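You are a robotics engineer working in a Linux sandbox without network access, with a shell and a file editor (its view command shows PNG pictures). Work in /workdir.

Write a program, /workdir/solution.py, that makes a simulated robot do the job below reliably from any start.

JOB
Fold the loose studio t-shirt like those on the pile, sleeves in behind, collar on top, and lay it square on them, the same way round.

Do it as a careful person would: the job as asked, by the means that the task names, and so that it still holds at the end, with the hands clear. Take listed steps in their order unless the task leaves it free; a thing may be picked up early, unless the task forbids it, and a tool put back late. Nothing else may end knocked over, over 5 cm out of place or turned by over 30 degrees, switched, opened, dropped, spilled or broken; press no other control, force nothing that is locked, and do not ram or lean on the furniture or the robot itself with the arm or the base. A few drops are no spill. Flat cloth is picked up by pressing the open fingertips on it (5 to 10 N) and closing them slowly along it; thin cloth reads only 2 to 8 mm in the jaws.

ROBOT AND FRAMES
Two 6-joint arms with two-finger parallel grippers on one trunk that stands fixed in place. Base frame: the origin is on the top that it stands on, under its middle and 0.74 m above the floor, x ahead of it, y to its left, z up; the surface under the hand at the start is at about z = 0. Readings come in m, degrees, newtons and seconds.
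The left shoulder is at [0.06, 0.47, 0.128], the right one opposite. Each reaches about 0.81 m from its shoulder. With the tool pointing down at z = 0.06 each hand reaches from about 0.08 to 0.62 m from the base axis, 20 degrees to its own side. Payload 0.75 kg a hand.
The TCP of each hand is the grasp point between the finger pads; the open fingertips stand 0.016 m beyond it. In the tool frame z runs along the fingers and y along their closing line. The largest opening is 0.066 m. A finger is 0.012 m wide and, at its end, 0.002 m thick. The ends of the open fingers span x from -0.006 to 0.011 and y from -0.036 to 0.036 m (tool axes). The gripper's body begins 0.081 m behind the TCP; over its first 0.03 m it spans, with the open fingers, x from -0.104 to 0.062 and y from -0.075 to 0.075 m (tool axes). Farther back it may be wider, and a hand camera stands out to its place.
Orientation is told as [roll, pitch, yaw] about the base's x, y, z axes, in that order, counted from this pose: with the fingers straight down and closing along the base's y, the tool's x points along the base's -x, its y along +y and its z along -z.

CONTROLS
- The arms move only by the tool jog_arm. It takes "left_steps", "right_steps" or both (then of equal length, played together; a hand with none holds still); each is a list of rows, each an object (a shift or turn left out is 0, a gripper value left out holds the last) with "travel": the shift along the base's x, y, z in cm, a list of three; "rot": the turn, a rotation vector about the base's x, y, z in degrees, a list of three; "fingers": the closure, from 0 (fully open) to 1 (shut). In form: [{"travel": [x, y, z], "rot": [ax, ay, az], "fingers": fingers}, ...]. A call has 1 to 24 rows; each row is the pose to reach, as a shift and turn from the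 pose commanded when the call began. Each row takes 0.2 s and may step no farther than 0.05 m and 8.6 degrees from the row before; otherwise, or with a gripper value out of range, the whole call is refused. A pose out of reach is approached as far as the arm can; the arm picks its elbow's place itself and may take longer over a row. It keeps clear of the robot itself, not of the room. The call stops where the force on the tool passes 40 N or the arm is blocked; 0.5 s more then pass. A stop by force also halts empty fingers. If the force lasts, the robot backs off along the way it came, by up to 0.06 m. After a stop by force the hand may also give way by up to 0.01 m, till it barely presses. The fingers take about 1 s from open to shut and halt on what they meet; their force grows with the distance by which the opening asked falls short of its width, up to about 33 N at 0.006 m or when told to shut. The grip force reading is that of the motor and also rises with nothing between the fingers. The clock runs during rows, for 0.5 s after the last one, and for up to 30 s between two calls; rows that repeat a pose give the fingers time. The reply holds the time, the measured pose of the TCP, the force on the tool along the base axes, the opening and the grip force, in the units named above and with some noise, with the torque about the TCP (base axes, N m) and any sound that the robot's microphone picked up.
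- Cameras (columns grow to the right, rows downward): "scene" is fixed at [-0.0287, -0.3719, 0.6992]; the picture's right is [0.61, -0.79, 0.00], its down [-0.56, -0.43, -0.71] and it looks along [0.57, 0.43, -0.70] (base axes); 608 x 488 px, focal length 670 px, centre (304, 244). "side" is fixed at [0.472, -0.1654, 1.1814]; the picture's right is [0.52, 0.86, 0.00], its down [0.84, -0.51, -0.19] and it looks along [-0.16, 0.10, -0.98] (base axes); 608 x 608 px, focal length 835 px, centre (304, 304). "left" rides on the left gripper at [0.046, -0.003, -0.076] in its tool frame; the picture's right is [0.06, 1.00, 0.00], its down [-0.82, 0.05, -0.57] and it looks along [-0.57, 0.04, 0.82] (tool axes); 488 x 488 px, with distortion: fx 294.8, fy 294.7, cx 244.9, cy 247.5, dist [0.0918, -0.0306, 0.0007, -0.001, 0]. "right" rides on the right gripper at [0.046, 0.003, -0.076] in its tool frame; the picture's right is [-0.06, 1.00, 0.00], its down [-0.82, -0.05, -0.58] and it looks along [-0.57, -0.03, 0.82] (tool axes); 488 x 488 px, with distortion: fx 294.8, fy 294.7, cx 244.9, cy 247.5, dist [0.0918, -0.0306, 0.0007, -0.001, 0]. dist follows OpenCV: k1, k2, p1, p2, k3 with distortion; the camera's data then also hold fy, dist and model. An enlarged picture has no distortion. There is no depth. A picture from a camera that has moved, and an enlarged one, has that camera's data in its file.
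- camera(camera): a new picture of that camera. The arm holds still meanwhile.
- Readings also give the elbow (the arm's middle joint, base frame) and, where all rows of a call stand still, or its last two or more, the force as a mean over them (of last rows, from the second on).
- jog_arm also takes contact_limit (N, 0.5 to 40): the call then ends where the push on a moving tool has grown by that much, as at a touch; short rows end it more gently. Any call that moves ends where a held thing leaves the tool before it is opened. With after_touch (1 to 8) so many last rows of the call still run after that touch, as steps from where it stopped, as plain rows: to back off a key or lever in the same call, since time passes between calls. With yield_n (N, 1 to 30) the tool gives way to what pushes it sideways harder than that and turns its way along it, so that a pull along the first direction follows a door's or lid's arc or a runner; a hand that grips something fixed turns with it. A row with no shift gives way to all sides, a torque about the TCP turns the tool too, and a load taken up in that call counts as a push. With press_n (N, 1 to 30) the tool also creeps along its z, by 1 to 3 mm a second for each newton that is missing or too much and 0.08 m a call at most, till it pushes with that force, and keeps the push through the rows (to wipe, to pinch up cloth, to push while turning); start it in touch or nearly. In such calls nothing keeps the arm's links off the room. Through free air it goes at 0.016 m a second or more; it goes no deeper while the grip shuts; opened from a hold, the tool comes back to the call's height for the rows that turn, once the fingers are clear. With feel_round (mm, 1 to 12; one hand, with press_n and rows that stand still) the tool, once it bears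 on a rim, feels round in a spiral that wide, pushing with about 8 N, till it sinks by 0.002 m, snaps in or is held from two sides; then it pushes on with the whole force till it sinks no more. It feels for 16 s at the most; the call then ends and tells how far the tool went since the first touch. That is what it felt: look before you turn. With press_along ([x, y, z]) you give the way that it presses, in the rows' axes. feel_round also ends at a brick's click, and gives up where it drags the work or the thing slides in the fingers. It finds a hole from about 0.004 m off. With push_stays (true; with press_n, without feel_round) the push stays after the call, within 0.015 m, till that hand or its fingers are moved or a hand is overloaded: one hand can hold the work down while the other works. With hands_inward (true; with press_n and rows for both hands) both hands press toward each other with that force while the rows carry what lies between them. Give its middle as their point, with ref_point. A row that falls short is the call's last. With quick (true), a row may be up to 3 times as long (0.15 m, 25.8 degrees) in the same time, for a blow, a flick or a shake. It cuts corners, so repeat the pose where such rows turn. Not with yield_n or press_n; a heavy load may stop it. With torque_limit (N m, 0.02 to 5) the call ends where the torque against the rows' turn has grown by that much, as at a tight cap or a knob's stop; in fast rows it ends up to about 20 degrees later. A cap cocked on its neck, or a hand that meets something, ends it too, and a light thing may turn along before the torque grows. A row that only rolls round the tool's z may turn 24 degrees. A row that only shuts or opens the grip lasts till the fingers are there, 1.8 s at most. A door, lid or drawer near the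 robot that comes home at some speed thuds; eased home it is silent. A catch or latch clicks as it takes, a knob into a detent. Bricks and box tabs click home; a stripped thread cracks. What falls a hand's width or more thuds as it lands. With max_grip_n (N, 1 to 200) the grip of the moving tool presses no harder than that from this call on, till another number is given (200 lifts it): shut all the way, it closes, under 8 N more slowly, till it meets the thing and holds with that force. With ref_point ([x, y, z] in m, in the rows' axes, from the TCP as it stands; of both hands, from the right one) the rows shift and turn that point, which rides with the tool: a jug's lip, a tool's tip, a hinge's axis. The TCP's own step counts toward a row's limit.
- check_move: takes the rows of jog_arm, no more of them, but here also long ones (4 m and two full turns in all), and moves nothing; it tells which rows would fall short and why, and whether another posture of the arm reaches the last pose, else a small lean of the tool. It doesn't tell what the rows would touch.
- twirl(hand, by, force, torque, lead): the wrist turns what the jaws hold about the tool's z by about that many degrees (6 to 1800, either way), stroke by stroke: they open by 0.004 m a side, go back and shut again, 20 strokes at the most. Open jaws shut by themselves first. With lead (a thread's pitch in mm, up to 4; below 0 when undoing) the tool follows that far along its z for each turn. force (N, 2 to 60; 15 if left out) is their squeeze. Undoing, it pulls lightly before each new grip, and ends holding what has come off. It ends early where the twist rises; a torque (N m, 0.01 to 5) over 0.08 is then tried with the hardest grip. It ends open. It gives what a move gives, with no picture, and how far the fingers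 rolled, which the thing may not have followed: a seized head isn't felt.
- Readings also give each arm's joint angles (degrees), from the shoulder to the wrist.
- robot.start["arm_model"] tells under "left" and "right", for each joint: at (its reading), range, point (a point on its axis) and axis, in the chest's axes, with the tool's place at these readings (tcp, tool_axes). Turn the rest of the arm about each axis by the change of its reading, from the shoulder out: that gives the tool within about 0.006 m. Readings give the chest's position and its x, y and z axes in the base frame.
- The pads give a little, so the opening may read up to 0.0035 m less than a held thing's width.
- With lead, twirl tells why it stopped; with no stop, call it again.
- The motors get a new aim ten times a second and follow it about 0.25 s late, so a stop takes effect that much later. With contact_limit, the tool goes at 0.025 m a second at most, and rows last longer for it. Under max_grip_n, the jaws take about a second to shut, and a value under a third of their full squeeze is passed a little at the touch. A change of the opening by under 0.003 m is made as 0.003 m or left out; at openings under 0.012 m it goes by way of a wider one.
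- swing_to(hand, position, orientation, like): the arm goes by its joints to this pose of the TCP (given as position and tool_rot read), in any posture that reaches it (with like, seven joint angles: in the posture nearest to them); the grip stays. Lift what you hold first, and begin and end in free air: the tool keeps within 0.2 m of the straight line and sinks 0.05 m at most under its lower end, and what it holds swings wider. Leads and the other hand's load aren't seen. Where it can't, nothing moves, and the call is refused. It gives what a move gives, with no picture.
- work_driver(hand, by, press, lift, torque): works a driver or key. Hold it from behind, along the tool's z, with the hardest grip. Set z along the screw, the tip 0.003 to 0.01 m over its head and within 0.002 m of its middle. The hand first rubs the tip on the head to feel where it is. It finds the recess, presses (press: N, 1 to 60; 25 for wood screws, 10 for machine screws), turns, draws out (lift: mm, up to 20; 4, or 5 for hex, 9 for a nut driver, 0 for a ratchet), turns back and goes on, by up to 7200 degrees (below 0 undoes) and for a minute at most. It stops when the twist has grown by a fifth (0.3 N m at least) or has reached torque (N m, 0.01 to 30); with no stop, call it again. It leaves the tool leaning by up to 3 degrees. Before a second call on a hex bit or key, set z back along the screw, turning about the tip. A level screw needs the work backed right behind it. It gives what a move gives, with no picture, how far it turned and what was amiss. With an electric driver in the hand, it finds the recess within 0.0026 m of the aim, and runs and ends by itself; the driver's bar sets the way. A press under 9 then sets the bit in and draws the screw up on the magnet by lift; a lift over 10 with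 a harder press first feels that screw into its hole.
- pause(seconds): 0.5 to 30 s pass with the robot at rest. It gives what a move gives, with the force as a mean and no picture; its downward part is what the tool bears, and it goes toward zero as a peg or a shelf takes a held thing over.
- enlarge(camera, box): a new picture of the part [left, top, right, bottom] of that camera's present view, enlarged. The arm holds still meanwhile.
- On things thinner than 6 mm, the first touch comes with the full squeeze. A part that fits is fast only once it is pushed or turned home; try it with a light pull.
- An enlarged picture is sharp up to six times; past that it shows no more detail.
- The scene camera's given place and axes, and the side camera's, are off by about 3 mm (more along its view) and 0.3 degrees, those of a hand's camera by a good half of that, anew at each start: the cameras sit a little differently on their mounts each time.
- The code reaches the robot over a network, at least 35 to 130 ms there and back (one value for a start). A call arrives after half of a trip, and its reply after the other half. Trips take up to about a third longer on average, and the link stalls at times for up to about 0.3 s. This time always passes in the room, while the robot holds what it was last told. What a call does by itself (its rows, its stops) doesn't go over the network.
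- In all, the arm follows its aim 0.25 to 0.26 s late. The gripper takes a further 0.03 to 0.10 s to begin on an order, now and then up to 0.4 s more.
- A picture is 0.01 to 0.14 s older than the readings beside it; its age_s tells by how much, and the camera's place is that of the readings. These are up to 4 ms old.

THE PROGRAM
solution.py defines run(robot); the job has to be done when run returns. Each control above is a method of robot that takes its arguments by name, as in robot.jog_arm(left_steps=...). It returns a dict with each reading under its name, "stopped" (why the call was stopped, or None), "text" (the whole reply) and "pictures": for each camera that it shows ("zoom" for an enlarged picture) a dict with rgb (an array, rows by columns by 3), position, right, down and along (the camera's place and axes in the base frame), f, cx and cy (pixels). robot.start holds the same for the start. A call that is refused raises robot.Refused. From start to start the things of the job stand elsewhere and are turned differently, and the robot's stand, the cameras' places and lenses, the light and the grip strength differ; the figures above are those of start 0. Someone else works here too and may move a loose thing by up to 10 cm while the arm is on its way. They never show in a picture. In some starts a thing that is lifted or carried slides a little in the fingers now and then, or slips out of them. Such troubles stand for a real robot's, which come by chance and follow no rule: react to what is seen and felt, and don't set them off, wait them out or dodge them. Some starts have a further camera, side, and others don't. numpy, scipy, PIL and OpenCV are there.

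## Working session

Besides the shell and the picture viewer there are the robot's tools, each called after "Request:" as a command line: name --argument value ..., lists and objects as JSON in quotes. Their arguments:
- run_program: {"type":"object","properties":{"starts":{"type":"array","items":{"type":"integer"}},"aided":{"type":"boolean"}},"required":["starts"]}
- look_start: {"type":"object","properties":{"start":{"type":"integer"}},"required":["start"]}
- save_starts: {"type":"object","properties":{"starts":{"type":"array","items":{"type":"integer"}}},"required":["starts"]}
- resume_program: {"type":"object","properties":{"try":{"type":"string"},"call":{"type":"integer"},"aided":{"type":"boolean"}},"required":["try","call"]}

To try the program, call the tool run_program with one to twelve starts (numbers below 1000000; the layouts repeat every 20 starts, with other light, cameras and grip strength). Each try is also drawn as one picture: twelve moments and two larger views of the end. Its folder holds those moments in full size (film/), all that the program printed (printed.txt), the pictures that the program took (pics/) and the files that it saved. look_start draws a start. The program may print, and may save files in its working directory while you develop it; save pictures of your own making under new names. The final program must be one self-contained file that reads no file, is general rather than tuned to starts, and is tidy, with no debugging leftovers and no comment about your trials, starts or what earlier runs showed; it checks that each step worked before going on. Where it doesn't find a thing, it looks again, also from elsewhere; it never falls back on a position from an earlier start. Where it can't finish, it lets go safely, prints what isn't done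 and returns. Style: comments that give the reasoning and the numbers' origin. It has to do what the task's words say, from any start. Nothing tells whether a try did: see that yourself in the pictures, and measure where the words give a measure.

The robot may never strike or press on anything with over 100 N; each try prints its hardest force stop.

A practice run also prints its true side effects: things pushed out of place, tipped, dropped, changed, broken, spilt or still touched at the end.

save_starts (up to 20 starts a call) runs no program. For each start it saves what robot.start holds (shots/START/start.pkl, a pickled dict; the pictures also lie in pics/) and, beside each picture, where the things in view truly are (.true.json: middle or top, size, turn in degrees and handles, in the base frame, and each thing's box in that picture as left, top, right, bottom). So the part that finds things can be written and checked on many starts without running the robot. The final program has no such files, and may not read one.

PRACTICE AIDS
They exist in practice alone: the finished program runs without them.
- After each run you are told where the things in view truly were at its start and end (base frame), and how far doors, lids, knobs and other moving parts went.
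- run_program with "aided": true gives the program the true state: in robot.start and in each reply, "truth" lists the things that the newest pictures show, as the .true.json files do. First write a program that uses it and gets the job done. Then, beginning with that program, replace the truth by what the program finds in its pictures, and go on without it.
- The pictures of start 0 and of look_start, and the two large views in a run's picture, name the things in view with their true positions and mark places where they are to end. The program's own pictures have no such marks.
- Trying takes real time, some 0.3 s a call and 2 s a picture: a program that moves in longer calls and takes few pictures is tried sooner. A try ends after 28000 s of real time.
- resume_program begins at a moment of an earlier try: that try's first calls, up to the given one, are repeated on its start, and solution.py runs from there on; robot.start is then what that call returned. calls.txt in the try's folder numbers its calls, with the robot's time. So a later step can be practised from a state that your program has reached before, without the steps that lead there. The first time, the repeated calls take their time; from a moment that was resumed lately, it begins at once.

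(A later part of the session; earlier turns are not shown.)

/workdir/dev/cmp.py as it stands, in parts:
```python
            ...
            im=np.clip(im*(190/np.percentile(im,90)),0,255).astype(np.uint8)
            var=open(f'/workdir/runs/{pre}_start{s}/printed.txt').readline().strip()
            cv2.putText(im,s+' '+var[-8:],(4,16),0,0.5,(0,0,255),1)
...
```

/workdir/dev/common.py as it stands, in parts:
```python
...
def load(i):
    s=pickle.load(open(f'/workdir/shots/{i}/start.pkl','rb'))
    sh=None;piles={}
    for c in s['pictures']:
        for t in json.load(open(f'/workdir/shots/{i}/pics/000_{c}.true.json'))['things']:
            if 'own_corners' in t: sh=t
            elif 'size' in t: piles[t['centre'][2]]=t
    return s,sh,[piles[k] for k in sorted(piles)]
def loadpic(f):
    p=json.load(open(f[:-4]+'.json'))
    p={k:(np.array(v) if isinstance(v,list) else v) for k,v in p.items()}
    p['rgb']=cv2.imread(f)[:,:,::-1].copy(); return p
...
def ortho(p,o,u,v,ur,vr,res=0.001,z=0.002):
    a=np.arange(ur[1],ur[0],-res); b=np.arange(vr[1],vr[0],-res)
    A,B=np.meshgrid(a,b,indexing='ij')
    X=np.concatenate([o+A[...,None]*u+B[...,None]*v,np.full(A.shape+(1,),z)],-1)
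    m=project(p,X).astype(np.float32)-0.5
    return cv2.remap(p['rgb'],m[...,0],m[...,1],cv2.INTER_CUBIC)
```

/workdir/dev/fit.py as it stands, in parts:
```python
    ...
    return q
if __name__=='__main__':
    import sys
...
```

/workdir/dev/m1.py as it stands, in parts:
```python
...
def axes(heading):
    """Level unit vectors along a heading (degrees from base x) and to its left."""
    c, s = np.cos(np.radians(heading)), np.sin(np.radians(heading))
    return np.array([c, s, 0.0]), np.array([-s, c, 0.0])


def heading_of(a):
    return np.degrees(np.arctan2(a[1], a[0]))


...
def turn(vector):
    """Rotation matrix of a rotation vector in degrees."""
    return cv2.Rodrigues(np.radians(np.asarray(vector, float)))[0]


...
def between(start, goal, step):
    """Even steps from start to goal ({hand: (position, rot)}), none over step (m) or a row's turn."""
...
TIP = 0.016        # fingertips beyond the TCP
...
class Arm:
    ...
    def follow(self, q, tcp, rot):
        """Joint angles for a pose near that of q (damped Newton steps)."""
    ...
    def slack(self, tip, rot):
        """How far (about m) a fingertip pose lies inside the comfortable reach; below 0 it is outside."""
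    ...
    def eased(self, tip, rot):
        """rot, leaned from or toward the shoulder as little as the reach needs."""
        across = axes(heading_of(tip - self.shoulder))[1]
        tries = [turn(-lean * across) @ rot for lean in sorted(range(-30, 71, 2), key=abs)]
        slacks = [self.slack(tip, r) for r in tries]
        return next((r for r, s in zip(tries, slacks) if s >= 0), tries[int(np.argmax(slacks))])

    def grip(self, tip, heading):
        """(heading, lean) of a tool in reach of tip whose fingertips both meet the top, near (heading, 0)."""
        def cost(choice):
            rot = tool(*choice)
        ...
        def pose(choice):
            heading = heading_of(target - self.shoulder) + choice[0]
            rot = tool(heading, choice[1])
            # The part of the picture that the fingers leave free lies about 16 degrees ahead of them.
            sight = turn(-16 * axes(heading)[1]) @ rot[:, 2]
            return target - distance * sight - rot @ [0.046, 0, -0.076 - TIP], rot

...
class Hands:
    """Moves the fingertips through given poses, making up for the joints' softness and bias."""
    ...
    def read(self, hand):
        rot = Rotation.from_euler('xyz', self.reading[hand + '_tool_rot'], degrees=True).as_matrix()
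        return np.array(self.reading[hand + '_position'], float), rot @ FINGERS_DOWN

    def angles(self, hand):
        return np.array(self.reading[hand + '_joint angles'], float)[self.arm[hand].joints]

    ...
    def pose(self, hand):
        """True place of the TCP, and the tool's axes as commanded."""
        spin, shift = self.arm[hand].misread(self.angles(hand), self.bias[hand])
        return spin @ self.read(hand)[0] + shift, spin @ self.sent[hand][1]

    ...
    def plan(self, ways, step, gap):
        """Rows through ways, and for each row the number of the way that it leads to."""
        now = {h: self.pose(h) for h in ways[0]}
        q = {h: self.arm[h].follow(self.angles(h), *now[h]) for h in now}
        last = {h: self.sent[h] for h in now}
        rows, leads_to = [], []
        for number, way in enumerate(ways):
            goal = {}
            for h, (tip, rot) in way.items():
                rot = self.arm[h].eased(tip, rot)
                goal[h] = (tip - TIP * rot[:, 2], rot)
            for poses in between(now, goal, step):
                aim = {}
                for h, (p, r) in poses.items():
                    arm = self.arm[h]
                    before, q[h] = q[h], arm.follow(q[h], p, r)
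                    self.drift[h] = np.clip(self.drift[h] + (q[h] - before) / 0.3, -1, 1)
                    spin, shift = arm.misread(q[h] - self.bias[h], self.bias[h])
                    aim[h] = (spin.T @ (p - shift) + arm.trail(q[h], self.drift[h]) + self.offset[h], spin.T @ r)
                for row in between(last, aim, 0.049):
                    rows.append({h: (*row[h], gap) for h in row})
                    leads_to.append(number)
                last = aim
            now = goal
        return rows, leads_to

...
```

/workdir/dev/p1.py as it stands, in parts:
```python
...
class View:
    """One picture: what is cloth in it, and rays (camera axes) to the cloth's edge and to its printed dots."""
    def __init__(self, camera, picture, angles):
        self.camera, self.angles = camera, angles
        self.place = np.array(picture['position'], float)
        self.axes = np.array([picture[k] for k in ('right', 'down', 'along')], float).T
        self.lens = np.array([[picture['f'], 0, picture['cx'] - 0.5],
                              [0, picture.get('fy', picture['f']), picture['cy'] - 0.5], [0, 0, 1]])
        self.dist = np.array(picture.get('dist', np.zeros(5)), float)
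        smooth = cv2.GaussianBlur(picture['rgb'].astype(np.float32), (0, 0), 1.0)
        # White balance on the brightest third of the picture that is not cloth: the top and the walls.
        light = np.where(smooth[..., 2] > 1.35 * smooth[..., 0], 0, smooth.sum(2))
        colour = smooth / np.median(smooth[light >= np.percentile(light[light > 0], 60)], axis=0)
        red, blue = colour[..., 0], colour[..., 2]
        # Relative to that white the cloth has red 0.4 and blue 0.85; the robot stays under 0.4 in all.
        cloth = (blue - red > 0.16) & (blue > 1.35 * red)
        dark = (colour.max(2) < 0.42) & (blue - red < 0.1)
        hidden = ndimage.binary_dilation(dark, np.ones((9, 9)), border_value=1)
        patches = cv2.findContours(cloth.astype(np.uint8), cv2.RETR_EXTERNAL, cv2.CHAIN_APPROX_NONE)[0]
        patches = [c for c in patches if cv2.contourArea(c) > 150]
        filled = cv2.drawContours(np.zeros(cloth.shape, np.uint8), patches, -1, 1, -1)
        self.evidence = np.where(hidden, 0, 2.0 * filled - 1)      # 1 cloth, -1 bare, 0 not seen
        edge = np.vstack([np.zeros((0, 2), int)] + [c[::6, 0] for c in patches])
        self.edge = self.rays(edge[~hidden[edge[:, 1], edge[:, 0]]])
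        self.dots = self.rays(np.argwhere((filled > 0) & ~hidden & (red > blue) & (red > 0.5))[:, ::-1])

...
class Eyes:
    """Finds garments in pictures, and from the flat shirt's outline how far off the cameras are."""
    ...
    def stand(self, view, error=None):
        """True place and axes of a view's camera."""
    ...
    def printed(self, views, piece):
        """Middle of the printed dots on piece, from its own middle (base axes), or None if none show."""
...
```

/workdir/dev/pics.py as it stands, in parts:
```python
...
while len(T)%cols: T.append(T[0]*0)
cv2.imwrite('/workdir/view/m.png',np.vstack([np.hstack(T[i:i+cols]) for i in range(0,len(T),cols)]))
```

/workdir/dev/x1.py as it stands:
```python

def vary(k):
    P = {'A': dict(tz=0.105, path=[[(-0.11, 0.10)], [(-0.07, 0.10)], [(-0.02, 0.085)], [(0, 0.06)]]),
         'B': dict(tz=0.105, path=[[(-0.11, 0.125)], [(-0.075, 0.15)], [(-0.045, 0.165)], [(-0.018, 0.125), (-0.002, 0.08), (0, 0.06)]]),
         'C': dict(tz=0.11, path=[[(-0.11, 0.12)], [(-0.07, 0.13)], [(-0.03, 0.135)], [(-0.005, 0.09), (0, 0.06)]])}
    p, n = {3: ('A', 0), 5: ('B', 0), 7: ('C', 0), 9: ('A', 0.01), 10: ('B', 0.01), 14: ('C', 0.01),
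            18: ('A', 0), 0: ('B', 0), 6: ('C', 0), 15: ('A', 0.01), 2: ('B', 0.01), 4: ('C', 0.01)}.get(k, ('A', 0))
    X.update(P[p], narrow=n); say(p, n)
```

```bash
cd /workdir/dev && python3 - <<'E'
s=open('m1.py').read()
s=s.replace('''        across = axes(heading_of(tip - self.shoulder))[1]
        tries = [turn(-lean * across) @ rot for lean in sorted(range(-30, 71, 2), key=abs)]
        slacks = [self.slack(tip, r) for r in tries]
        return next((r for r, s in zip(tries, slacks) if s >= 0), tries[int(np.argmax(slacks))])
''','''        across = axes(heading_of(tip - self.shoulder))[1]
        tries = []
        for lean in sorted(range(-40, 71, 2), key=abs):
            tries.append(turn(-lean * across) @ rot)
            if self.slack(tip, tries[-1]) >= 0:
                return tries[-1]
        return max(tries, key=lambda r: self.slack(tip, r))
''')
a=s.index("        now = {h: self.pose(h) for h in ways[0]}"); b=s.index("                    before, q[h] =")
s=s[:a]+'''        now = {h: self.tip(h) for h in ways[0]}
        q = {h: self.arm[h].follow(self.angles(h), *self.pose(h)) for h in now}
        last = {h: self.sent[h] for h in now}
        rows, leads_to = [], []
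        for number, way in enumerate(ways):
            goal = {h: (tip, self.arm[h].eased(tip, rot)) for h, (tip, rot) in way.items()}
            for poses in between(now, goal, step):
                aim = {}
                for h, (tip, rot) in poses.items():
                    arm = self.arm[h]
                    r = arm.eased(tip, rot)
                    p = tip - TIP * r[:, 2]
'''+s[b:]
open('m1.py','w').write(s)
E
./mk.sh m1.py p1.py j1.py dbg1.py x1.py && OMP_NUM_THREADS=1 python3 fake2.py $(seq 0 19)
```

```text
built
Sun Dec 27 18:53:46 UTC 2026
   0 trunk left 10 [ 0.158 -0.014  0.325]
   0 trunk left 20 [ 0.151 -0.032  0.057]
0 94
1 89
2 97
3 90
4 90
5 92
   6 trunk left 0 [0.06  0.15  0.271]
   6 joint left 70 [0.045 0.319 0.248] [112. -20. 114. -15. 119.  71.]
   6 joint left 90 [0.044 0.319 0.245] [113. -20. 114. -15. 119.  71.]
6 100
   7 trunk left 10 [ 0.155 -0.014  0.325]
   7 trunk left 20 [ 0.147 -0.02   0.33 ]
7 91
8 96
9 91
10 93
11 90
   12 trunk left 10 [ 0.153 -0.028  0.288]
   12 trunk left 20 [ 0.15  -0.017  0.043]
12 88
13 93
14 92
15 95
16 92
17 92
18 89
19 89
```

Request:
run_program --starts '[223,225,227,229,230,234,238,220,226,235,222,224]' --aided true

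```text
start 223: the program ran to its end; ended at 118 s after 92 calls; force stops 0; side effects: none; picture: runs/020_start223/film.png
truly, at the start (base frame, m): blue studio t-shirt middle [0.431, -0.099, 0.002], its own corners (two of the hem, then the upper outer ends) [[0.215, 0.037, 0.002], [0.237, -0.264, 0.002], [0.548, -0.321, 0.003], [0.515, 0.138, 0.003]], the middle of its top edge [0.61, -0.085, 0.002], 100% lying open; folded blue t-shirt middle [0.255, 0.233, 0.03], turned -102.0 degrees; folded blue t-shirt middle [0.257, 0.225, 0.01], turned -104.0 degrees
truly, at the end (base frame, m): blue studio t-shirt middle [0.233, 0.188, 0.04], its own corners (two of the hem, then the upper outer ends) [[0.315, 0.128, 0.016], [0.235, 0.078, 0.004], [0.263, 0.116, 0.007], [0.302, 0.208, 0.05]], the middle of its top edge [0.322, 0.191, 0.042], 30% lying open; folded blue t-shirt middle [0.257, 0.254, 0.03], turned -106.0 degrees; folded blue t-shirt middle [0.257, 0.24, 0.01], turned -108.0 degrees
A 0
pinch 0.0055 0.0053
strip (334 -74) -0.3 L 383 W 172
pinch 0.0072 0.0062
packet (345 -43) -9.5 L 191 W 190
pinch 0.004
true [ 1 64][ -77 -154][  -3 -204][108 -76] neck [ 80 -42] top [80] pile [ 0  0  0 14 21]
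true [ 0 62][ -86 -141][  -3 -205][109 -78] neck [ 80 -43] top [78] pile [ 0  0  0 14 21]

start 225: the program ran to its end; ended at 152 s after 110 calls; force stops 0; side effects: none; picture: runs/020_start225/film.png
truly, at the start (base frame, m): blue studio t-shirt middle [0.42, -0.084, 0.002], its own corners (two of the hem, then the upper outer ends) [[0.2, 0.045, 0.002], [0.232, -0.255, 0.002], [0.544, -0.302, 0.003], [0.496, 0.156, 0.003]], the middle of its top edge [0.599, -0.065, 0.002], 100% lying open; folded blue t-shirt middle [0.248, 0.261, 0.03], turned -86.0 degrees; folded blue t-shirt middle [0.255, 0.255, 0.01], turned -89.0 degrees
truly, at the end (base frame, m): blue studio t-shirt middle [0.235, 0.22, 0.043], its own corners (two of the hem, then the upper outer ends) [[0.312, 0.196, 0.042], [0.236, 0.1, 0.006], [0.272, 0.154, 0.037], [0.269, 0.285, 0.042]], the middle of its top edge [0.311, 0.26, 0.042], 34% lying open; folded blue t-shirt middle [0.248, 0.261, 0.03], turned -86.0 degrees; folded blue t-shirt middle [0.255, 0.255, 0.01], turned -89.0 degrees
B 0
pinch 0.0048 0.0045
strip (333 -70) 0.3 L 386 W 159
pinch 0.0072 0.0066
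packet (340 -44) 5.4 L 205 W 186
pinch 0.0039
packet (340 -37) 9.1 L 206 W 186
pinch 0.0048
true [ 33 102][-101  -59][ -61 -173][100 -68] neck [63 -5] top [84] pile [0 0 0 0 0]
true [ 33 102][-107  -49][ -61 -173][ 99 -68] neck [63 -5] top [83] pile [0 0 0 0 0]

start 227: the program ran to its end; ended at 101 s after 73 calls; force stops 0; side effects: none; picture: runs/020_start227/film.png
truly, at the start (base frame, m): blue studio t-shirt middle [0.412, -0.194, 0.002], its own corners (two of the hem, then the upper outer ends) [[0.19, -0.07, 0.002], [0.227, -0.369, 0.002], [0.54, -0.41, 0.003], [0.483, 0.046, 0.003]], the middle of its top edge [0.591, -0.172, 0.002], 100% lying open; folded blue t-shirt middle [0.419, 0.239, 0.03], turned -92.0 degrees; folded blue t-shirt middle [0.425, 0.232, 0.01], turned -95.0 degrees
truly, at the end (base frame, m): blue studio t-shirt middle [0.351, -0.098, 0.008], its own corners (two of the hem, then the upper outer ends) [[0.154, -0.043, 0.002], [0.185, -0.097, 0.002], [0.439, -0.095, 0.001], [0.424, -0.123, 0.01]], the middle of its top edge [0.515, -0.091, 0.002], 56% lying open; folded blue t-shirt middle [0.419, 0.239, 0.03], turned -92.0 degrees; folded blue t-shirt middle [0.425, 0.232, 0.01], turned -95.0 degrees
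C 0
pinch 0.0029 0.004
strip (336 -84) 1.0 L 385 W 187
pinch 0.0047 0.0036
strip (337 -85) -0.5 L 371 W 187
pinch 0.0042 0.0042
strip (336 -88) -1.1 L 367 W 185
pinch 0.0046 0.0036
Not done: the shirt could not be picked up for the last fold

start 229: the program ran to its end; ended at 121 s after 94 calls; force stops 0; side effects: none; picture: runs/020_start229/film.png
truly, at the start (base frame, m): blue studio t-shirt middle [0.426, -0.149, 0.002], its own corners (two of the hem, then the upper outer ends) [[0.196, -0.039, 0.002], [0.252, -0.335, 0.002], [0.568, -0.357, 0.003], [0.482, 0.096, 0.003]], the middle of its top edge [0.603, -0.116, 0.002], 100% lying open; folded blue t-shirt middle [0.37, 0.262, 0.03], turned -85.0 degrees; folded blue t-shirt middle [0.377, 0.257, 0.01], turned -87.0 degrees
truly, at the end (base frame, m): blue studio t-shirt middle [0.363, 0.269, 0.053], its own corners (two of the hem, then the upper outer ends) [[0.415, 0.364, 0.033], [0.425, 0.199, 0.045], [0.409, 0.307, 0.047], [0.401, 0.231, 0.062]], the middle of its top edge [0.463, 0.266, 0.042], 29% lying open; folded blue t-shirt middle [0.37, 0.262, 0.03], turned -85.0 degrees; folded blue t-shirt middle [0.377, 0.257, 0.01], turned -87.0 degrees
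A 0.01
pinch 0.0036 0.0025
strip (329 -77) 0.3 L 383 W 160
pinch 0.007 0.007
packet (340 -49) 5.4 L 183 W 175
pinch 0.0076
true [88 82][-73  91][-95 -68][ 85 -70] neck [89 -5] top [84] pile [0 0 0 0 0]
true [90 81][-77  92][-97 -69][ 88 -69] neck [93 -4] top [74] pile [0 0 0 0 0]

start 230: the program ran to its end; ended at 101 s after 81 calls; force stops 0; side effects: none; picture: runs/020_start230/film.png
truly, at the start (base frame, m): blue studio t-shirt middle [0.42, -0.146, 0.002], its own corners (two of the hem, then the upper outer ends) [[0.193, -0.032, 0.002], [0.242, -0.328, 0.002], [0.557, -0.357, 0.003], [0.481, 0.097, 0.003]], the middle of its top edge [0.597, -0.116, 0.002], 100% lying open; folded blue t-shirt middle [0.24, 0.257, 0.03], turned -55.0 degrees; folded blue t-shirt middle [0.247, 0.251, 0.01], turned -58.0 degrees
truly, at the end (base frame, m): blue studio t-shirt middle [0.337, -0.06, 0.015], its own corners (two of the hem, then the upper outer ends) [[0.398, 0.03, 0.006], [0.412, -0.099, 0.005], [0.371, -0.031, 0.006], [0.393, -0.067, 0.007]], the middle of its top edge [0.443, -0.027, 0.002], 30% lying open; folded blue t-shirt middle [0.24, 0.257, 0.03], turned -55.0 degrees; folded blue t-shirt middle [0.247, 0.251, 0.01], turned -58.0 degrees
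B 0.01
pinch 0.0051 0.0042
strip (331 -67) -0.5 L 385 W 155
pinch 0.0072 0.0069
packet (341 -52) 15.2 L 198 W 184
pinch 0.0039
packet (334 -51) 17.9 L 197 W 181
Not done: the pile was not found

start 234: the program ran to its end; ended at 18 s after 21 calls; force stops 0; side effects: none; picture: runs/020_start234/film.png
truly, at the start (base frame, m): blue studio t-shirt middle [0.392, -0.082, 0.002], its own corners (two of the hem, then the upper outer ends) [[0.174, 0.05, 0.002], [0.201, -0.25, 0.002], [0.513, -0.302, 0.003], [0.471, 0.157, 0.003]], the middle of its top edge [0.571, -0.065, 0.002], 100% lying open; folded blue t-shirt middle [0.196, 0.229, 0.03], turned -86.0 degrees; folded blue t-shirt middle [0.203, 0.223, 0.01], turned -89.0 degrees
truly, at the end (base frame, m): blue studio t-shirt middle [0.392, -0.082, 0.002], its own corners (two of the hem, then the upper outer ends) [[0.174, 0.05, 0.002], [0.201, -0.25, 0.002], [0.513, -0.302, 0.003], [0.471, 0.157, 0.003]], the middle of its top edge [0.571, -0.065, 0.002], 100% lying open; folded blue t-shirt middle [0.196, 0.229, 0.03], turned -86.0 degrees; folded blue t-shirt middle [0.203, 0.223, 0.01], turned -89.0 degrees
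C 0.01
NOTE 13.8 None ['left hand out of reach, approached as far as the arm can: row 2 (row 2: the arm would meet the other arm; short by 0.006 m and 0.0 degrees)']
NOTE 16.0 None ['left hand out of reach, approached as far as the arm can: row 1 (row 1: the arm would meet the other arm; short by 0.024 m and 0.0 degrees)']
NOTE 17.0 None ['left hand out of reach, approached as far as the arm can: row 2 (row 2: the arm would meet the other arm; short by 0.025 m and 0.0 degrees)']
NOTE 17.7 None ['left hand out of reach, approached as far as the arm can: row 1 (row 1: the arm would meet the other arm; short by 0.024 m and 1.0 degrees)']
Not done: a pose is out of reach

start 238: the program ran to its end; ended at 123 s after 92 calls; force stops 0; side effects: none; picture: runs/020_start238/film.png
truly, at the start (base frame, m): blue studio t-shirt middle [0.457, -0.147, 0.002], its own corners (two of the hem, then the upper outer ends) [[0.243, -0.009, 0.002], [0.262, -0.31, 0.002], [0.572, -0.37, 0.003], [0.543, 0.089, 0.003]], the middle of its top edge [0.637, -0.135, 0.002], 100% lying open; folded blue t-shirt middle [0.277, 0.237, 0.03], turned -95.0 degrees; folded blue t-shirt middle [0.282, 0.23, 0.01], turned -97.0 degrees
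truly, at the end (base frame, m): blue studio t-shirt middle [0.268, 0.195, 0.041], its own corners (two of the hem, then the upper outer ends) [[0.346, 0.131, 0.008], [0.295, 0.089, 0.007], [0.308, 0.13, 0.028], [0.317, 0.232, 0.042]], the middle of its top edge [0.35, 0.212, 0.042], 31% lying open; folded blue t-shirt middle [0.277, 0.258, 0.03], turned -100.0 degrees; folded blue t-shirt middle [0.281, 0.244, 0.01], turned -101.0 degrees
A 0
pinch 0.0033 0.0042
strip (333 -65) 0.1 L 383 W 166
pinch 0.0075 0.0075
packet (344 -46) -3.4 L 192 W 185
pinch 0.0053
true [16 81][-53  45][   7 -204][116 -61] neck [ 79 -31] top [83] pile [ 0  0  0 11 21]
true [14 80][-79 -90][   6 -204][116 -62] neck [ 80 -33] top [81] pile [ 0  0  0 11 21]

start 220: the program ran to its end; ended at 133 s after 94 calls; force stops 0; side effects: none; picture: runs/020_start220/film.png
truly, at the start (base frame, m): blue studio t-shirt middle [0.431, -0.164, 0.002], its own corners (two of the hem, then the upper outer ends) [[0.192, -0.079, 0.002], [0.279, -0.367, 0.002], [0.595, -0.355, 0.003], [0.462, 0.086, 0.003]], the middle of its top edge [0.604, -0.112, 0.002], 100% lying open; folded blue t-shirt middle [0.231, 0.238, 0.03], turned -111.0 degrees; folded blue t-shirt middle [0.231, 0.229, 0.01], turned -114.0 degrees
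truly, at the end (base frame, m): blue studio t-shirt middle [0.216, 0.252, 0.05], its own corners (two of the hem, then the upper outer ends) [[0.324, 0.312, 0.036], [0.25, 0.17, 0.047], [0.267, 0.243, 0.046], [0.262, 0.238, 0.052]], the middle of its top edge [0.318, 0.211, 0.042], 35% lying open; folded blue t-shirt middle [0.231, 0.238, 0.03], turned -111.0 degrees; folded blue t-shirt middle [0.231, 0.229, 0.01], turned -114.0 degrees
B 0
pinch 0.0037 0.0032
strip (335 -70) 0.3 L 384 W 172
pinch 0.0067 0.0078
packet (346 -47) -7.3 L 196 W 199
pinch 0.0069
true [-88 106][-112  -75][ 78 -87][ 68 112] neck [89  7] top [77] pile [0 0 0 0 0]
true [-93 105][-114  -75][ 76 -87][ 72 111] neck [91  6] top [74] pile [0 0 0 0 0]

start 226: the program ran to its end; ended at 131 s after 94 calls; force stops 0; side effects: none; picture: runs/020_start226/film.png
truly, at the start (base frame, m): blue studio t-shirt middle [0.32, -0.099, 0.002], its own corners (two of the hem, then the upper outer ends) [[0.107, 0.04, 0.002], [0.124, -0.261, 0.003], [0.434, -0.323, 0.003], [0.407, 0.137, 0.003]], the middle of its top edge [0.5, -0.088, 0.002], 100% lying open; folded blue t-shirt middle [0.148, 0.265, 0.03], turned -81.0 degrees; folded blue t-shirt middle [0.155, 0.263, 0.01], turned -84.0 degrees
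truly, at the end (base frame, m): blue studio t-shirt middle [0.168, 0.237, 0.046], its own corners (two of the hem, then the upper outer ends) [[0.237, 0.182, 0.031], [0.191, 0.122, 0.006], [0.226, 0.175, 0.03], [0.2, 0.26, 0.042]], the middle of its top edge [0.241, 0.275, 0.043], 34% lying open; folded blue t-shirt middle [0.148, 0.265, 0.03], turned -81.0 degrees; folded blue t-shirt middle [0.155, 0.263, 0.01], turned -84.0 degrees
C 0
pinch 0.0039 0.0057
strip (325 -68) 0.4 L 381 W 164
pinch 0.0073 0.0074
packet (340 -45) 9.6 L 208 W 187
pinch 0.0063
true [-32  86][ -82 -100][  58 -140][99 44] neck [92 -5] top [81] pile [0 0 0 0 0]
true [-31  87][-89 -92][  58 -141][101  43] neck [93 -5] top [78] pile [0 0 0 0 0]

start 235: the program ran to its end; ended at 135 s after 94 calls; force stops 0; side effects: none; picture: runs/020_start235/film.png
truly, at the start (base frame, m): blue studio t-shirt middle [0.349, -0.095, 0.002], its own corners (two of the hem, then the upper outer ends) [[0.143, 0.054, 0.002], [0.145, -0.247, 0.002], [0.452, -0.324, 0.003], [0.448, 0.136, 0.003]], the middle of its top edge [0.529, -0.093, 0.002], 100% lying open; folded blue t-shirt middle [0.355, 0.353, 0.03], turned -117.0 degrees; folded blue t-shirt middle [0.352, 0.344, 0.01], turned -119.0 degrees
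truly, at the end (base frame, m): blue studio t-shirt middle [0.335, 0.31, 0.04], its own corners (two of the hem, then the upper outer ends) [[0.398, 0.251, 0.013], [0.278, 0.177, 0.016], [0.34, 0.251, 0.01], [0.401, 0.32, 0.042]], the middle of its top edge [0.417, 0.288, 0.043], 32% lying open; folded blue t-shirt middle [0.366, 0.378, 0.03], turned -121.0 degrees; folded blue t-shirt middle [0.358, 0.364, 0.01], turned -123.0 degrees
A 0.01
pinch 0.0041 0.0041
strip (335 -73) 1.4 L 385 W 166
pinch 0.0065 0.0065
packet (338 -43) -10.5 L 198 W 198
pinch 0.0078
true [-40  40][ -47 -188][  14 -233][63 52] neck [ 90 -50] top [87] pile [ 0  0  1 17 27]
true [-49  33][ -64 -177][  38 -211][57 59] neck [ 90 -51] top [78] pile [ 0  0  1 17 27]

start 222: the program ran to its end; ended at 143 s after 110 calls; force stops 0; side effects: none; picture: runs/020_start222/film.png
truly, at the start (base frame, m): blue studio t-shirt middle [0.302, -0.11, 0.002], its own corners (two of the hem, then the upper outer ends) [[0.106, 0.053, 0.002], [0.088, -0.248, 0.002], [0.388, -0.346, 0.003], [0.417, 0.113, 0.003]], the middle of its top edge [0.482, -0.121, 0.002], 100% lying open; folded blue t-shirt middle [0.308, 0.332, 0.03], turned -111.0 degrees; folded blue t-shirt middle [0.307, 0.323, 0.01], turned -113.0 degrees
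truly, at the end (base frame, m): blue studio t-shirt middle [0.284, 0.301, 0.045], its own corners (two of the hem, then the upper outer ends) [[0.317, 0.227, 0.019], [0.227, 0.191, 0.008], [0.287, 0.226, 0.027], [0.341, 0.339, 0.042]], the middle of its top edge [0.38, 0.312, 0.042], 34% lying open; folded blue t-shirt middle [0.308, 0.332, 0.03], turned -111.0 degrees; folded blue t-shirt middle [0.307, 0.323, 0.01], turned -113.0 degrees
B 0.01
pinch 0.0038 0.0035
strip (334 -69) 1.7 L 381 W 160
pinch 0.0076 0.0071
packet (341 -55) -9.1 L 198 W 191
pinch 0.0039
packet (341 -61) -8.5 L 198 W 187
pinch 0.0046
true [ 57 103][-54  68][ -61 -178][ 91 -85] neck [74  7] top [99] pile [0 0 0 0 0]
true [ 56 104][-57  69][ -63 -175][ 91 -85] neck [74  7] top [84] pile [0 0 0 0 0]

start 224: the program ran to its end; ended at 140 s after 110 calls; force stops 0; side effects: none; picture: runs/020_start224/film.png
truly, at the start (base frame, m): blue studio t-shirt middle [0.379, -0.144, 0.002], its own corners (two of the hem, then the upper outer ends) [[0.163, -0.008, 0.002], [0.185, -0.309, 0.002], [0.496, -0.366, 0.003], [0.463, 0.093, 0.003]], the middle of its top edge [0.558, -0.13, 0.002], 100% lying open; folded blue t-shirt middle [0.168, 0.162, 0.03], turned -70.0 degrees; folded blue t-shirt middle [0.175, 0.161, 0.01], turned -73.0 degrees
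truly, at the end (base frame, m): blue studio t-shirt middle [0.16, 0.177, 0.053], its own corners (two of the hem, then the upper outer ends) [[0.182, 0.241, 0.042], [0.243, 0.153, 0.046], [0.213, 0.198, 0.045], [0.227, 0.182, 0.044]], the middle of its top edge [0.248, 0.212, 0.042], 29% lying open; folded blue t-shirt middle [0.168, 0.162, 0.03], turned -70.0 degrees; folded blue t-shirt middle [0.175, 0.161, 0.01], turned -73.0 degrees
C 0.01
pinch 0.0036 0.0046
strip (330 -72) 0.5 L 383 W 155
pinch 0.0076 0.0073
packet (338 -50) 15.9 L 197 W 179
pinch 0.0036
packet (336 -57) 17.8 L 200 W 172
pinch 0.0059
true [ 64 115][-85  95][-94 -56][ 71 -89] neck [83 22] top [92] pile [0 0 0 0 0]
true [ 74 115][-90  98][-96 -57][ 69 -92] neck [92 20] top [75] pile [0 0 0 0 0]
```

```bash
cd /workdir/dev && cat > ov.py <<'E'
# ov.py RUN starts half spec... ; spec = cam:k:(x,y,z|P|R) using the run's calibrated camera
import sys, os, importlib.util
from common import *
spec=importlib.util.spec_from_file_location('sol','/workdir/dev/_mp.py'); 
open('/workdir/dev/_mp.py','w').write(open('/workdir/dev/m1.py').read()+open('/workdir/dev/p1.py').read())
S=importlib.util.module_from_spec(spec); spec.loader.exec_module(S)
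class Run:
    def __init__(s,pre,st):
        s.dir=f'/workdir/runs/{pre}_start{st}'; s.D=pickle.load(open(s.dir+'/dump.pkl','rb'))
        fs=[f for f in sorted(glob.glob(s.dir+'/pics/*.png')) if not os.path.basename(f).startswith('000')]
        for d,f in zip(s.D,fs): d['file']=f; assert d['camera'] in f
        class R: start=load(int(st)%20)[0]
        s.hands=S.Hands(R); s.eyes=S.Eyes(R,s.hands)
    def pick(s,cam,k):
        if k[0].isalpha():
            tag=k.rstrip('-0123456789'); k=k[len(tag):] or '0'
            return [d for d in s.D if d['camera']==cam and d.get('tag')==tag][int(k)]
        return [d for d in s.D if d['camera']==cam][int(k)]
    def view(s,d):
        p=loadpic(d['file']); s.eyes.error=dict(d['error']); return S.View(d['camera'],p,d['angles'])
    def pic(s,d):
        p=loadpic(d['file']); v=S.View.__new__(S.View); v.camera=d['camera']; v.angles=d['angles']; v.place=p['position']; v.axes=np.array([p[k] for k in ('right','down','along')]).T
        pl,fr=s.eyes.stand(v,d['error'][d['camera']]); p.update(position=pl,right=fr[:,0],down=fr[:,1],along=fr[:,2]); return p
    def truth(s,d):
        sh=pl=None
        for e in s.D:
            for t in e['truth'] or []:
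                if 'own_corners' in t: sh=t
                elif t.get('size',[0])[0]==0.18 and t['centre'][2]>0.02: pl=t
            if e is d: break
        return sh,pl
if __name__=='__main__':
  pre=sys.argv[1]; starts=sys.argv[2].split(','); half=float(sys.argv[3]); per=int(os.environ.get('PER',6)); n=int(os.environ.get('N',300)); blocks=[]
  RS={s:Run(pre,s) for s in starts}
  for b0 in range(0,len(starts),per):
    for sp in sys.argv[4:]:
      cam,k,where=sp.split(':'); row=[]
      for s in starts[b0:b0+per]:
        im=np.zeros((n,n,3),np.uint8)
        try:
            R=RS[s]; d=R.pick(cam,k); p=R.pic(d); yaw=0; sh,pl=R.truth(d)
            if where=='P':
                pl=pl or load(int(s)%20)[2][-1]; c=np.array(pl['centre'][:2]); z=0.055; yaw=(pl['yaw']+180)%180-90
            elif where!='R': c=np.array([float(x) for x in where.split(',')]); z=c[2]; c=c[:2]
            if where=='R': im=cv2.resize(p['rgb'][:,:,::-1],(n,n),interpolation=cv2.INTER_AREA)
            else:
                t=np.radians(yaw); u=np.array([np.cos(t),np.sin(t)]); v=np.array([-u[1],u[0]])
                im=ortho(p,c,u,v,(-half,half),(-half,half),2*half/n,z)[:n,:n,::-1].copy()
            im=np.clip(im*(215/np.percentile(im,90)),0,255).astype(np.uint8)
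            if where!='R':
                px=lambda q:(int(n/2-(np.array(q[:2])-c)@v*n/2/half),int(n/2-(np.array(q[:2])-c)@u*n/2/half))
                if where=='P': cv2.rectangle(im,px(c+0.0995*u+0.09*v),px(c-0.0995*u-0.09*v),(0,200,0),1)
                if sh:
                    for j,q in enumerate(sh['own_corners']): cv2.circle(im,px(q),3,[(0,0,255),(0,0,255),(0,255,255),(0,255,255)][j],1)
            var=open(R.dir+'/printed.txt').readline().strip()
            cv2.putText(im,s+' '+var[:12],(4,16),0,0.5,(0,0,255),1)
        except IndexError: pass
        row.append(im)
      while len(row)<per: row.append(row[0]*0)
      blocks.append(np.hstack(row))
  cv2.imwrite('/workdir/view/m.png',np.vstack(blocks))
E
python3 ov.py 020 223,225,238,226,235,222,229,220,224,230,227 0.16 right:3:0.34,-0.05,0.02 left:-1:P
```

```text
/workdir/dev/ov.py:49: RuntimeWarning: divide by zero encountered in scalar divide
  im=np.clip(im*(215/np.percentile(im,90)),0,255).astype(np.uint8)
/workdir/dev/ov.py:49: RuntimeWarning: invalid value encountered in multiply
  im=np.clip(im*(215/np.percentile(im,90)),0,255).astype(np.uint8)
/workdir/dev/ov.py:49: RuntimeWarning: invalid value encountered in cast
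  im=np.clip(im*(215/np.percentile(im,90)),0,255).astype(np.uint8)
```

View /workdir/view/m.png

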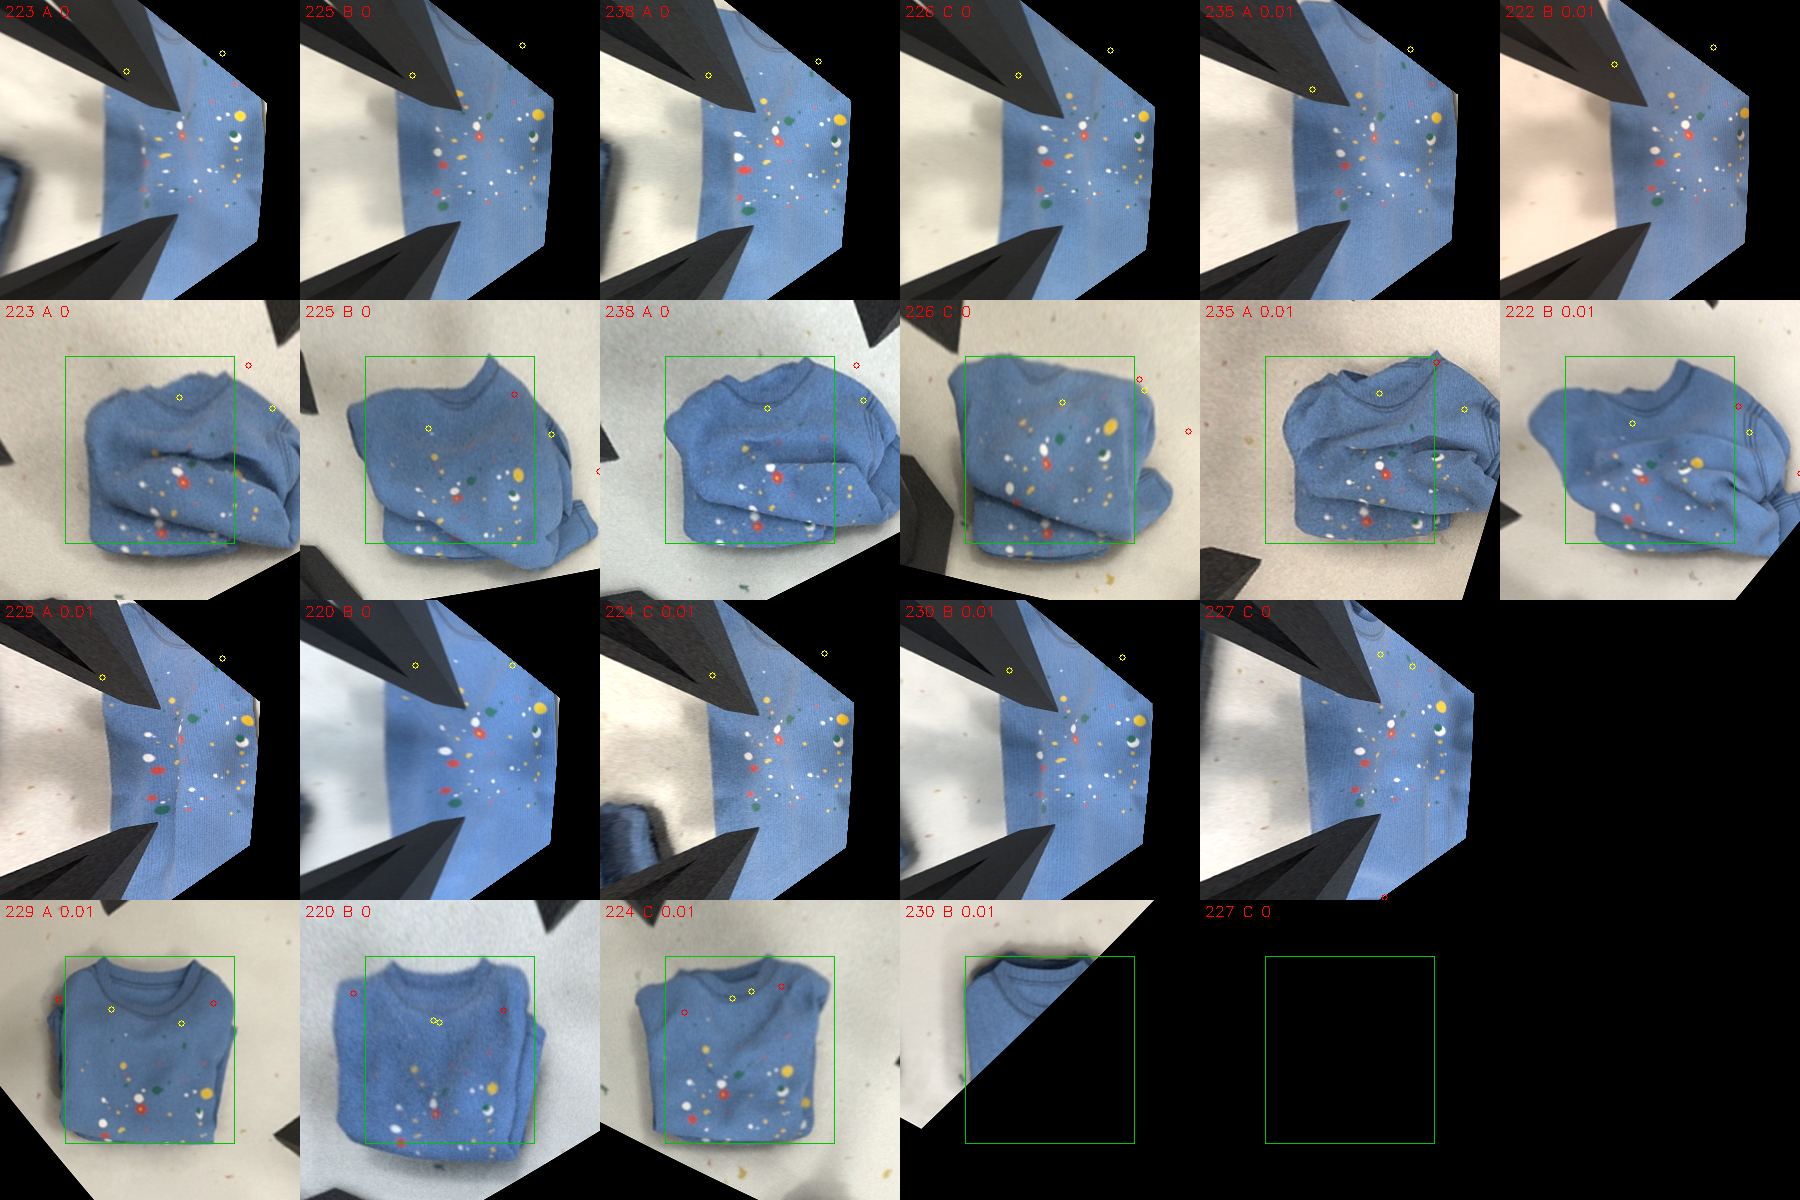

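```bash
cd /workdir/dev && python3 ov.py 020 223,225,238,226,235,222,229,220,224,230,227 0.16 right:4:0.34,-0.05,0.02 side:3:0.34,-0.05,0.02 2>/dev/null; cd ..; cat runs/020_start234/log.txt | cut -c1-200 | tail -8; cat runs/020_start230/log.txt | cut -c1-200 | tail -22
```

```text
grip [536  15   2] 0 44
t=12.9 left [196 -18 182] err=[ 2 -3  0] w=0.066 q=[74. 33. 47.  2. 99. 82.] right [540 -24 182] err=[ 0  2 -3] w=0.066 q=[ 54.  41.  46. -38.  63.  53.]
NOTE 13.8 None ['left hand out of reach, approached as far as the arm can: row 2 (row 2: the arm would meet the other arm; short by 0.006 m and 0.0 degrees)']
t=14.8 left [196 -18  77] err=[-1  1 26] w=0.036 q=[74. 31. 66.  2. 83. 82.] right [536  15  77] err=[-1  0  9] w=0.036 q=[ 57.  51.  45. -42.  57.  62.]
agree 0.99 ['scene', 'side', 'left', 'right']
NOTE 16.0 None ['left hand out of reach, approached as far as the arm can: row 1 (row 1: the arm would meet the other arm; short by 0.024 m and 0.0 degrees)']
NOTE 17.0 None ['left hand out of reach, approached as far as the arm can: row 2 (row 2: the arm would meet the other arm; short by 0.025 m and 0.0 degrees)']
NOTE 17.7 None ['left hand out of reach, approached as far as the arm can: row 1 (row 1: the arm would meet the other arm; short by 0.024 m and 1.0 degrees)']
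t=70.9 left [309  22 186] err=[2 1 2] w=0.0657 q=[60. 31. 49.  4. 95. 80.]
t=72.2 left [309  22  81] err=[ 3 -2  2] w=0.0558 q=[60. 33. 66.  4. 78. 80.]
agree 0.73 ['scene', 'side', 'left']
t=73.5 left [309  22  46] err=[0 0 0] w=0.0558 q=[60. 34. 72.  4. 71. 80.]
t=74.2 left [309  22  18] err=[-1  0  0] w=0.0558 q=[60. 35. 74.  4. 66. 80.]
pinch 0.0039
t=82.5 left [309  22 161] err=[ -2   3 -23] w=0.0558 q=[60. 33. 55.  4. 91. 80.]
t=84.8 left [320 240 220] err=[ 1  1 15] w=0.066 q=[40. -3. 89.  5. 92. -1.] right [ 291 -126  286] err=[ 3 -1 -3] w=0.066 q=[ 56.  10.  64.  -1. 100.  -1.]
packet (334 -51) 17.9 L 197 W 181
    top 47 box [90 84][-74  75][-81 -90][126 -60] own [85 57][ 59 -70][41  7][ 51 -34] neck [111 -11]
t=87.8 left [256 290 318] err=[-2  1 -2] w=0.066 q=[ 27. -13.  86.  23. 110.  77.] right [ 300 -330  220] err=[-3  2  4] w=0.066 q=[ 31. -12. 101.  -1.  94. -10.]
agree 0.52 ['left']
t=89.0 left [290 250 320] err=[ 0  1 -1] w=0.066 q=[ 33.  -5.  76.  19. 108.  86.] right [ 300 -330  220] err=[ 0  0 -2] w=0.066 q=[ 30. -12. 102.  -1.  92. -11.]
t=90.4 left [238 262 320] err=[3 1 4] w=0.066 q=[ 37. -12.  83.  19. 109.  85.] right [ 300 -330  220] err=[ 0 -1 -2] w=0.066 q=[ 30. -12. 102.  -1.  93. -11.]
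agree 0.60 ['left']
t=93.1 left [371 272 314] err=[-2 -1 -3] w=0.066 q=[ 31.   4.  65.   6. 108.   3.] right [ 300 -330  220] err=[1 0 1] w=0.066 q=[ 30. -12. 102.  -1.  93. -11.]
t=96.1 left [259 299 318] err=[0 0 2] w=0.066 q=[ 25. -13.  85.  24. 112.  77.] right [ 300 -330  220] err=[1 1 1] w=0.066 q=[ 31. -12. 102.  -1.  93. -11.]
agree 0.69 ['left']
t=97.6 left [212 206 320] err=[ 2  4 -3] w=0.066 q=[ 48.  -8.  80.  19. 107.  85.] right [ 300 -330  220] err=[0 0 0] w=0.066 q=[ 31. -12. 102.  -1.  93. -11.]
t=99.1 left [250 293 318] err=[-3 -4  4] w=0.066 q=[ 28. -14.  86.  24. 111.  78.] right [ 300 -330  220] err=[ 0  0 -1] w=0.066 q=[ 31. -12. 102.  -1.  93. -11.]
agree 0.55 ['left']
t=101.0 left [353 414 320] err=[ 0 -3 -3] w=0.066 q=[  0.  -8.  80.  19. 108.  85.] right [ 300 -330  220] err=[-1  0 -1] w=0.066 q=[ 31. -12. 102.  -1.  93. -11.]
```

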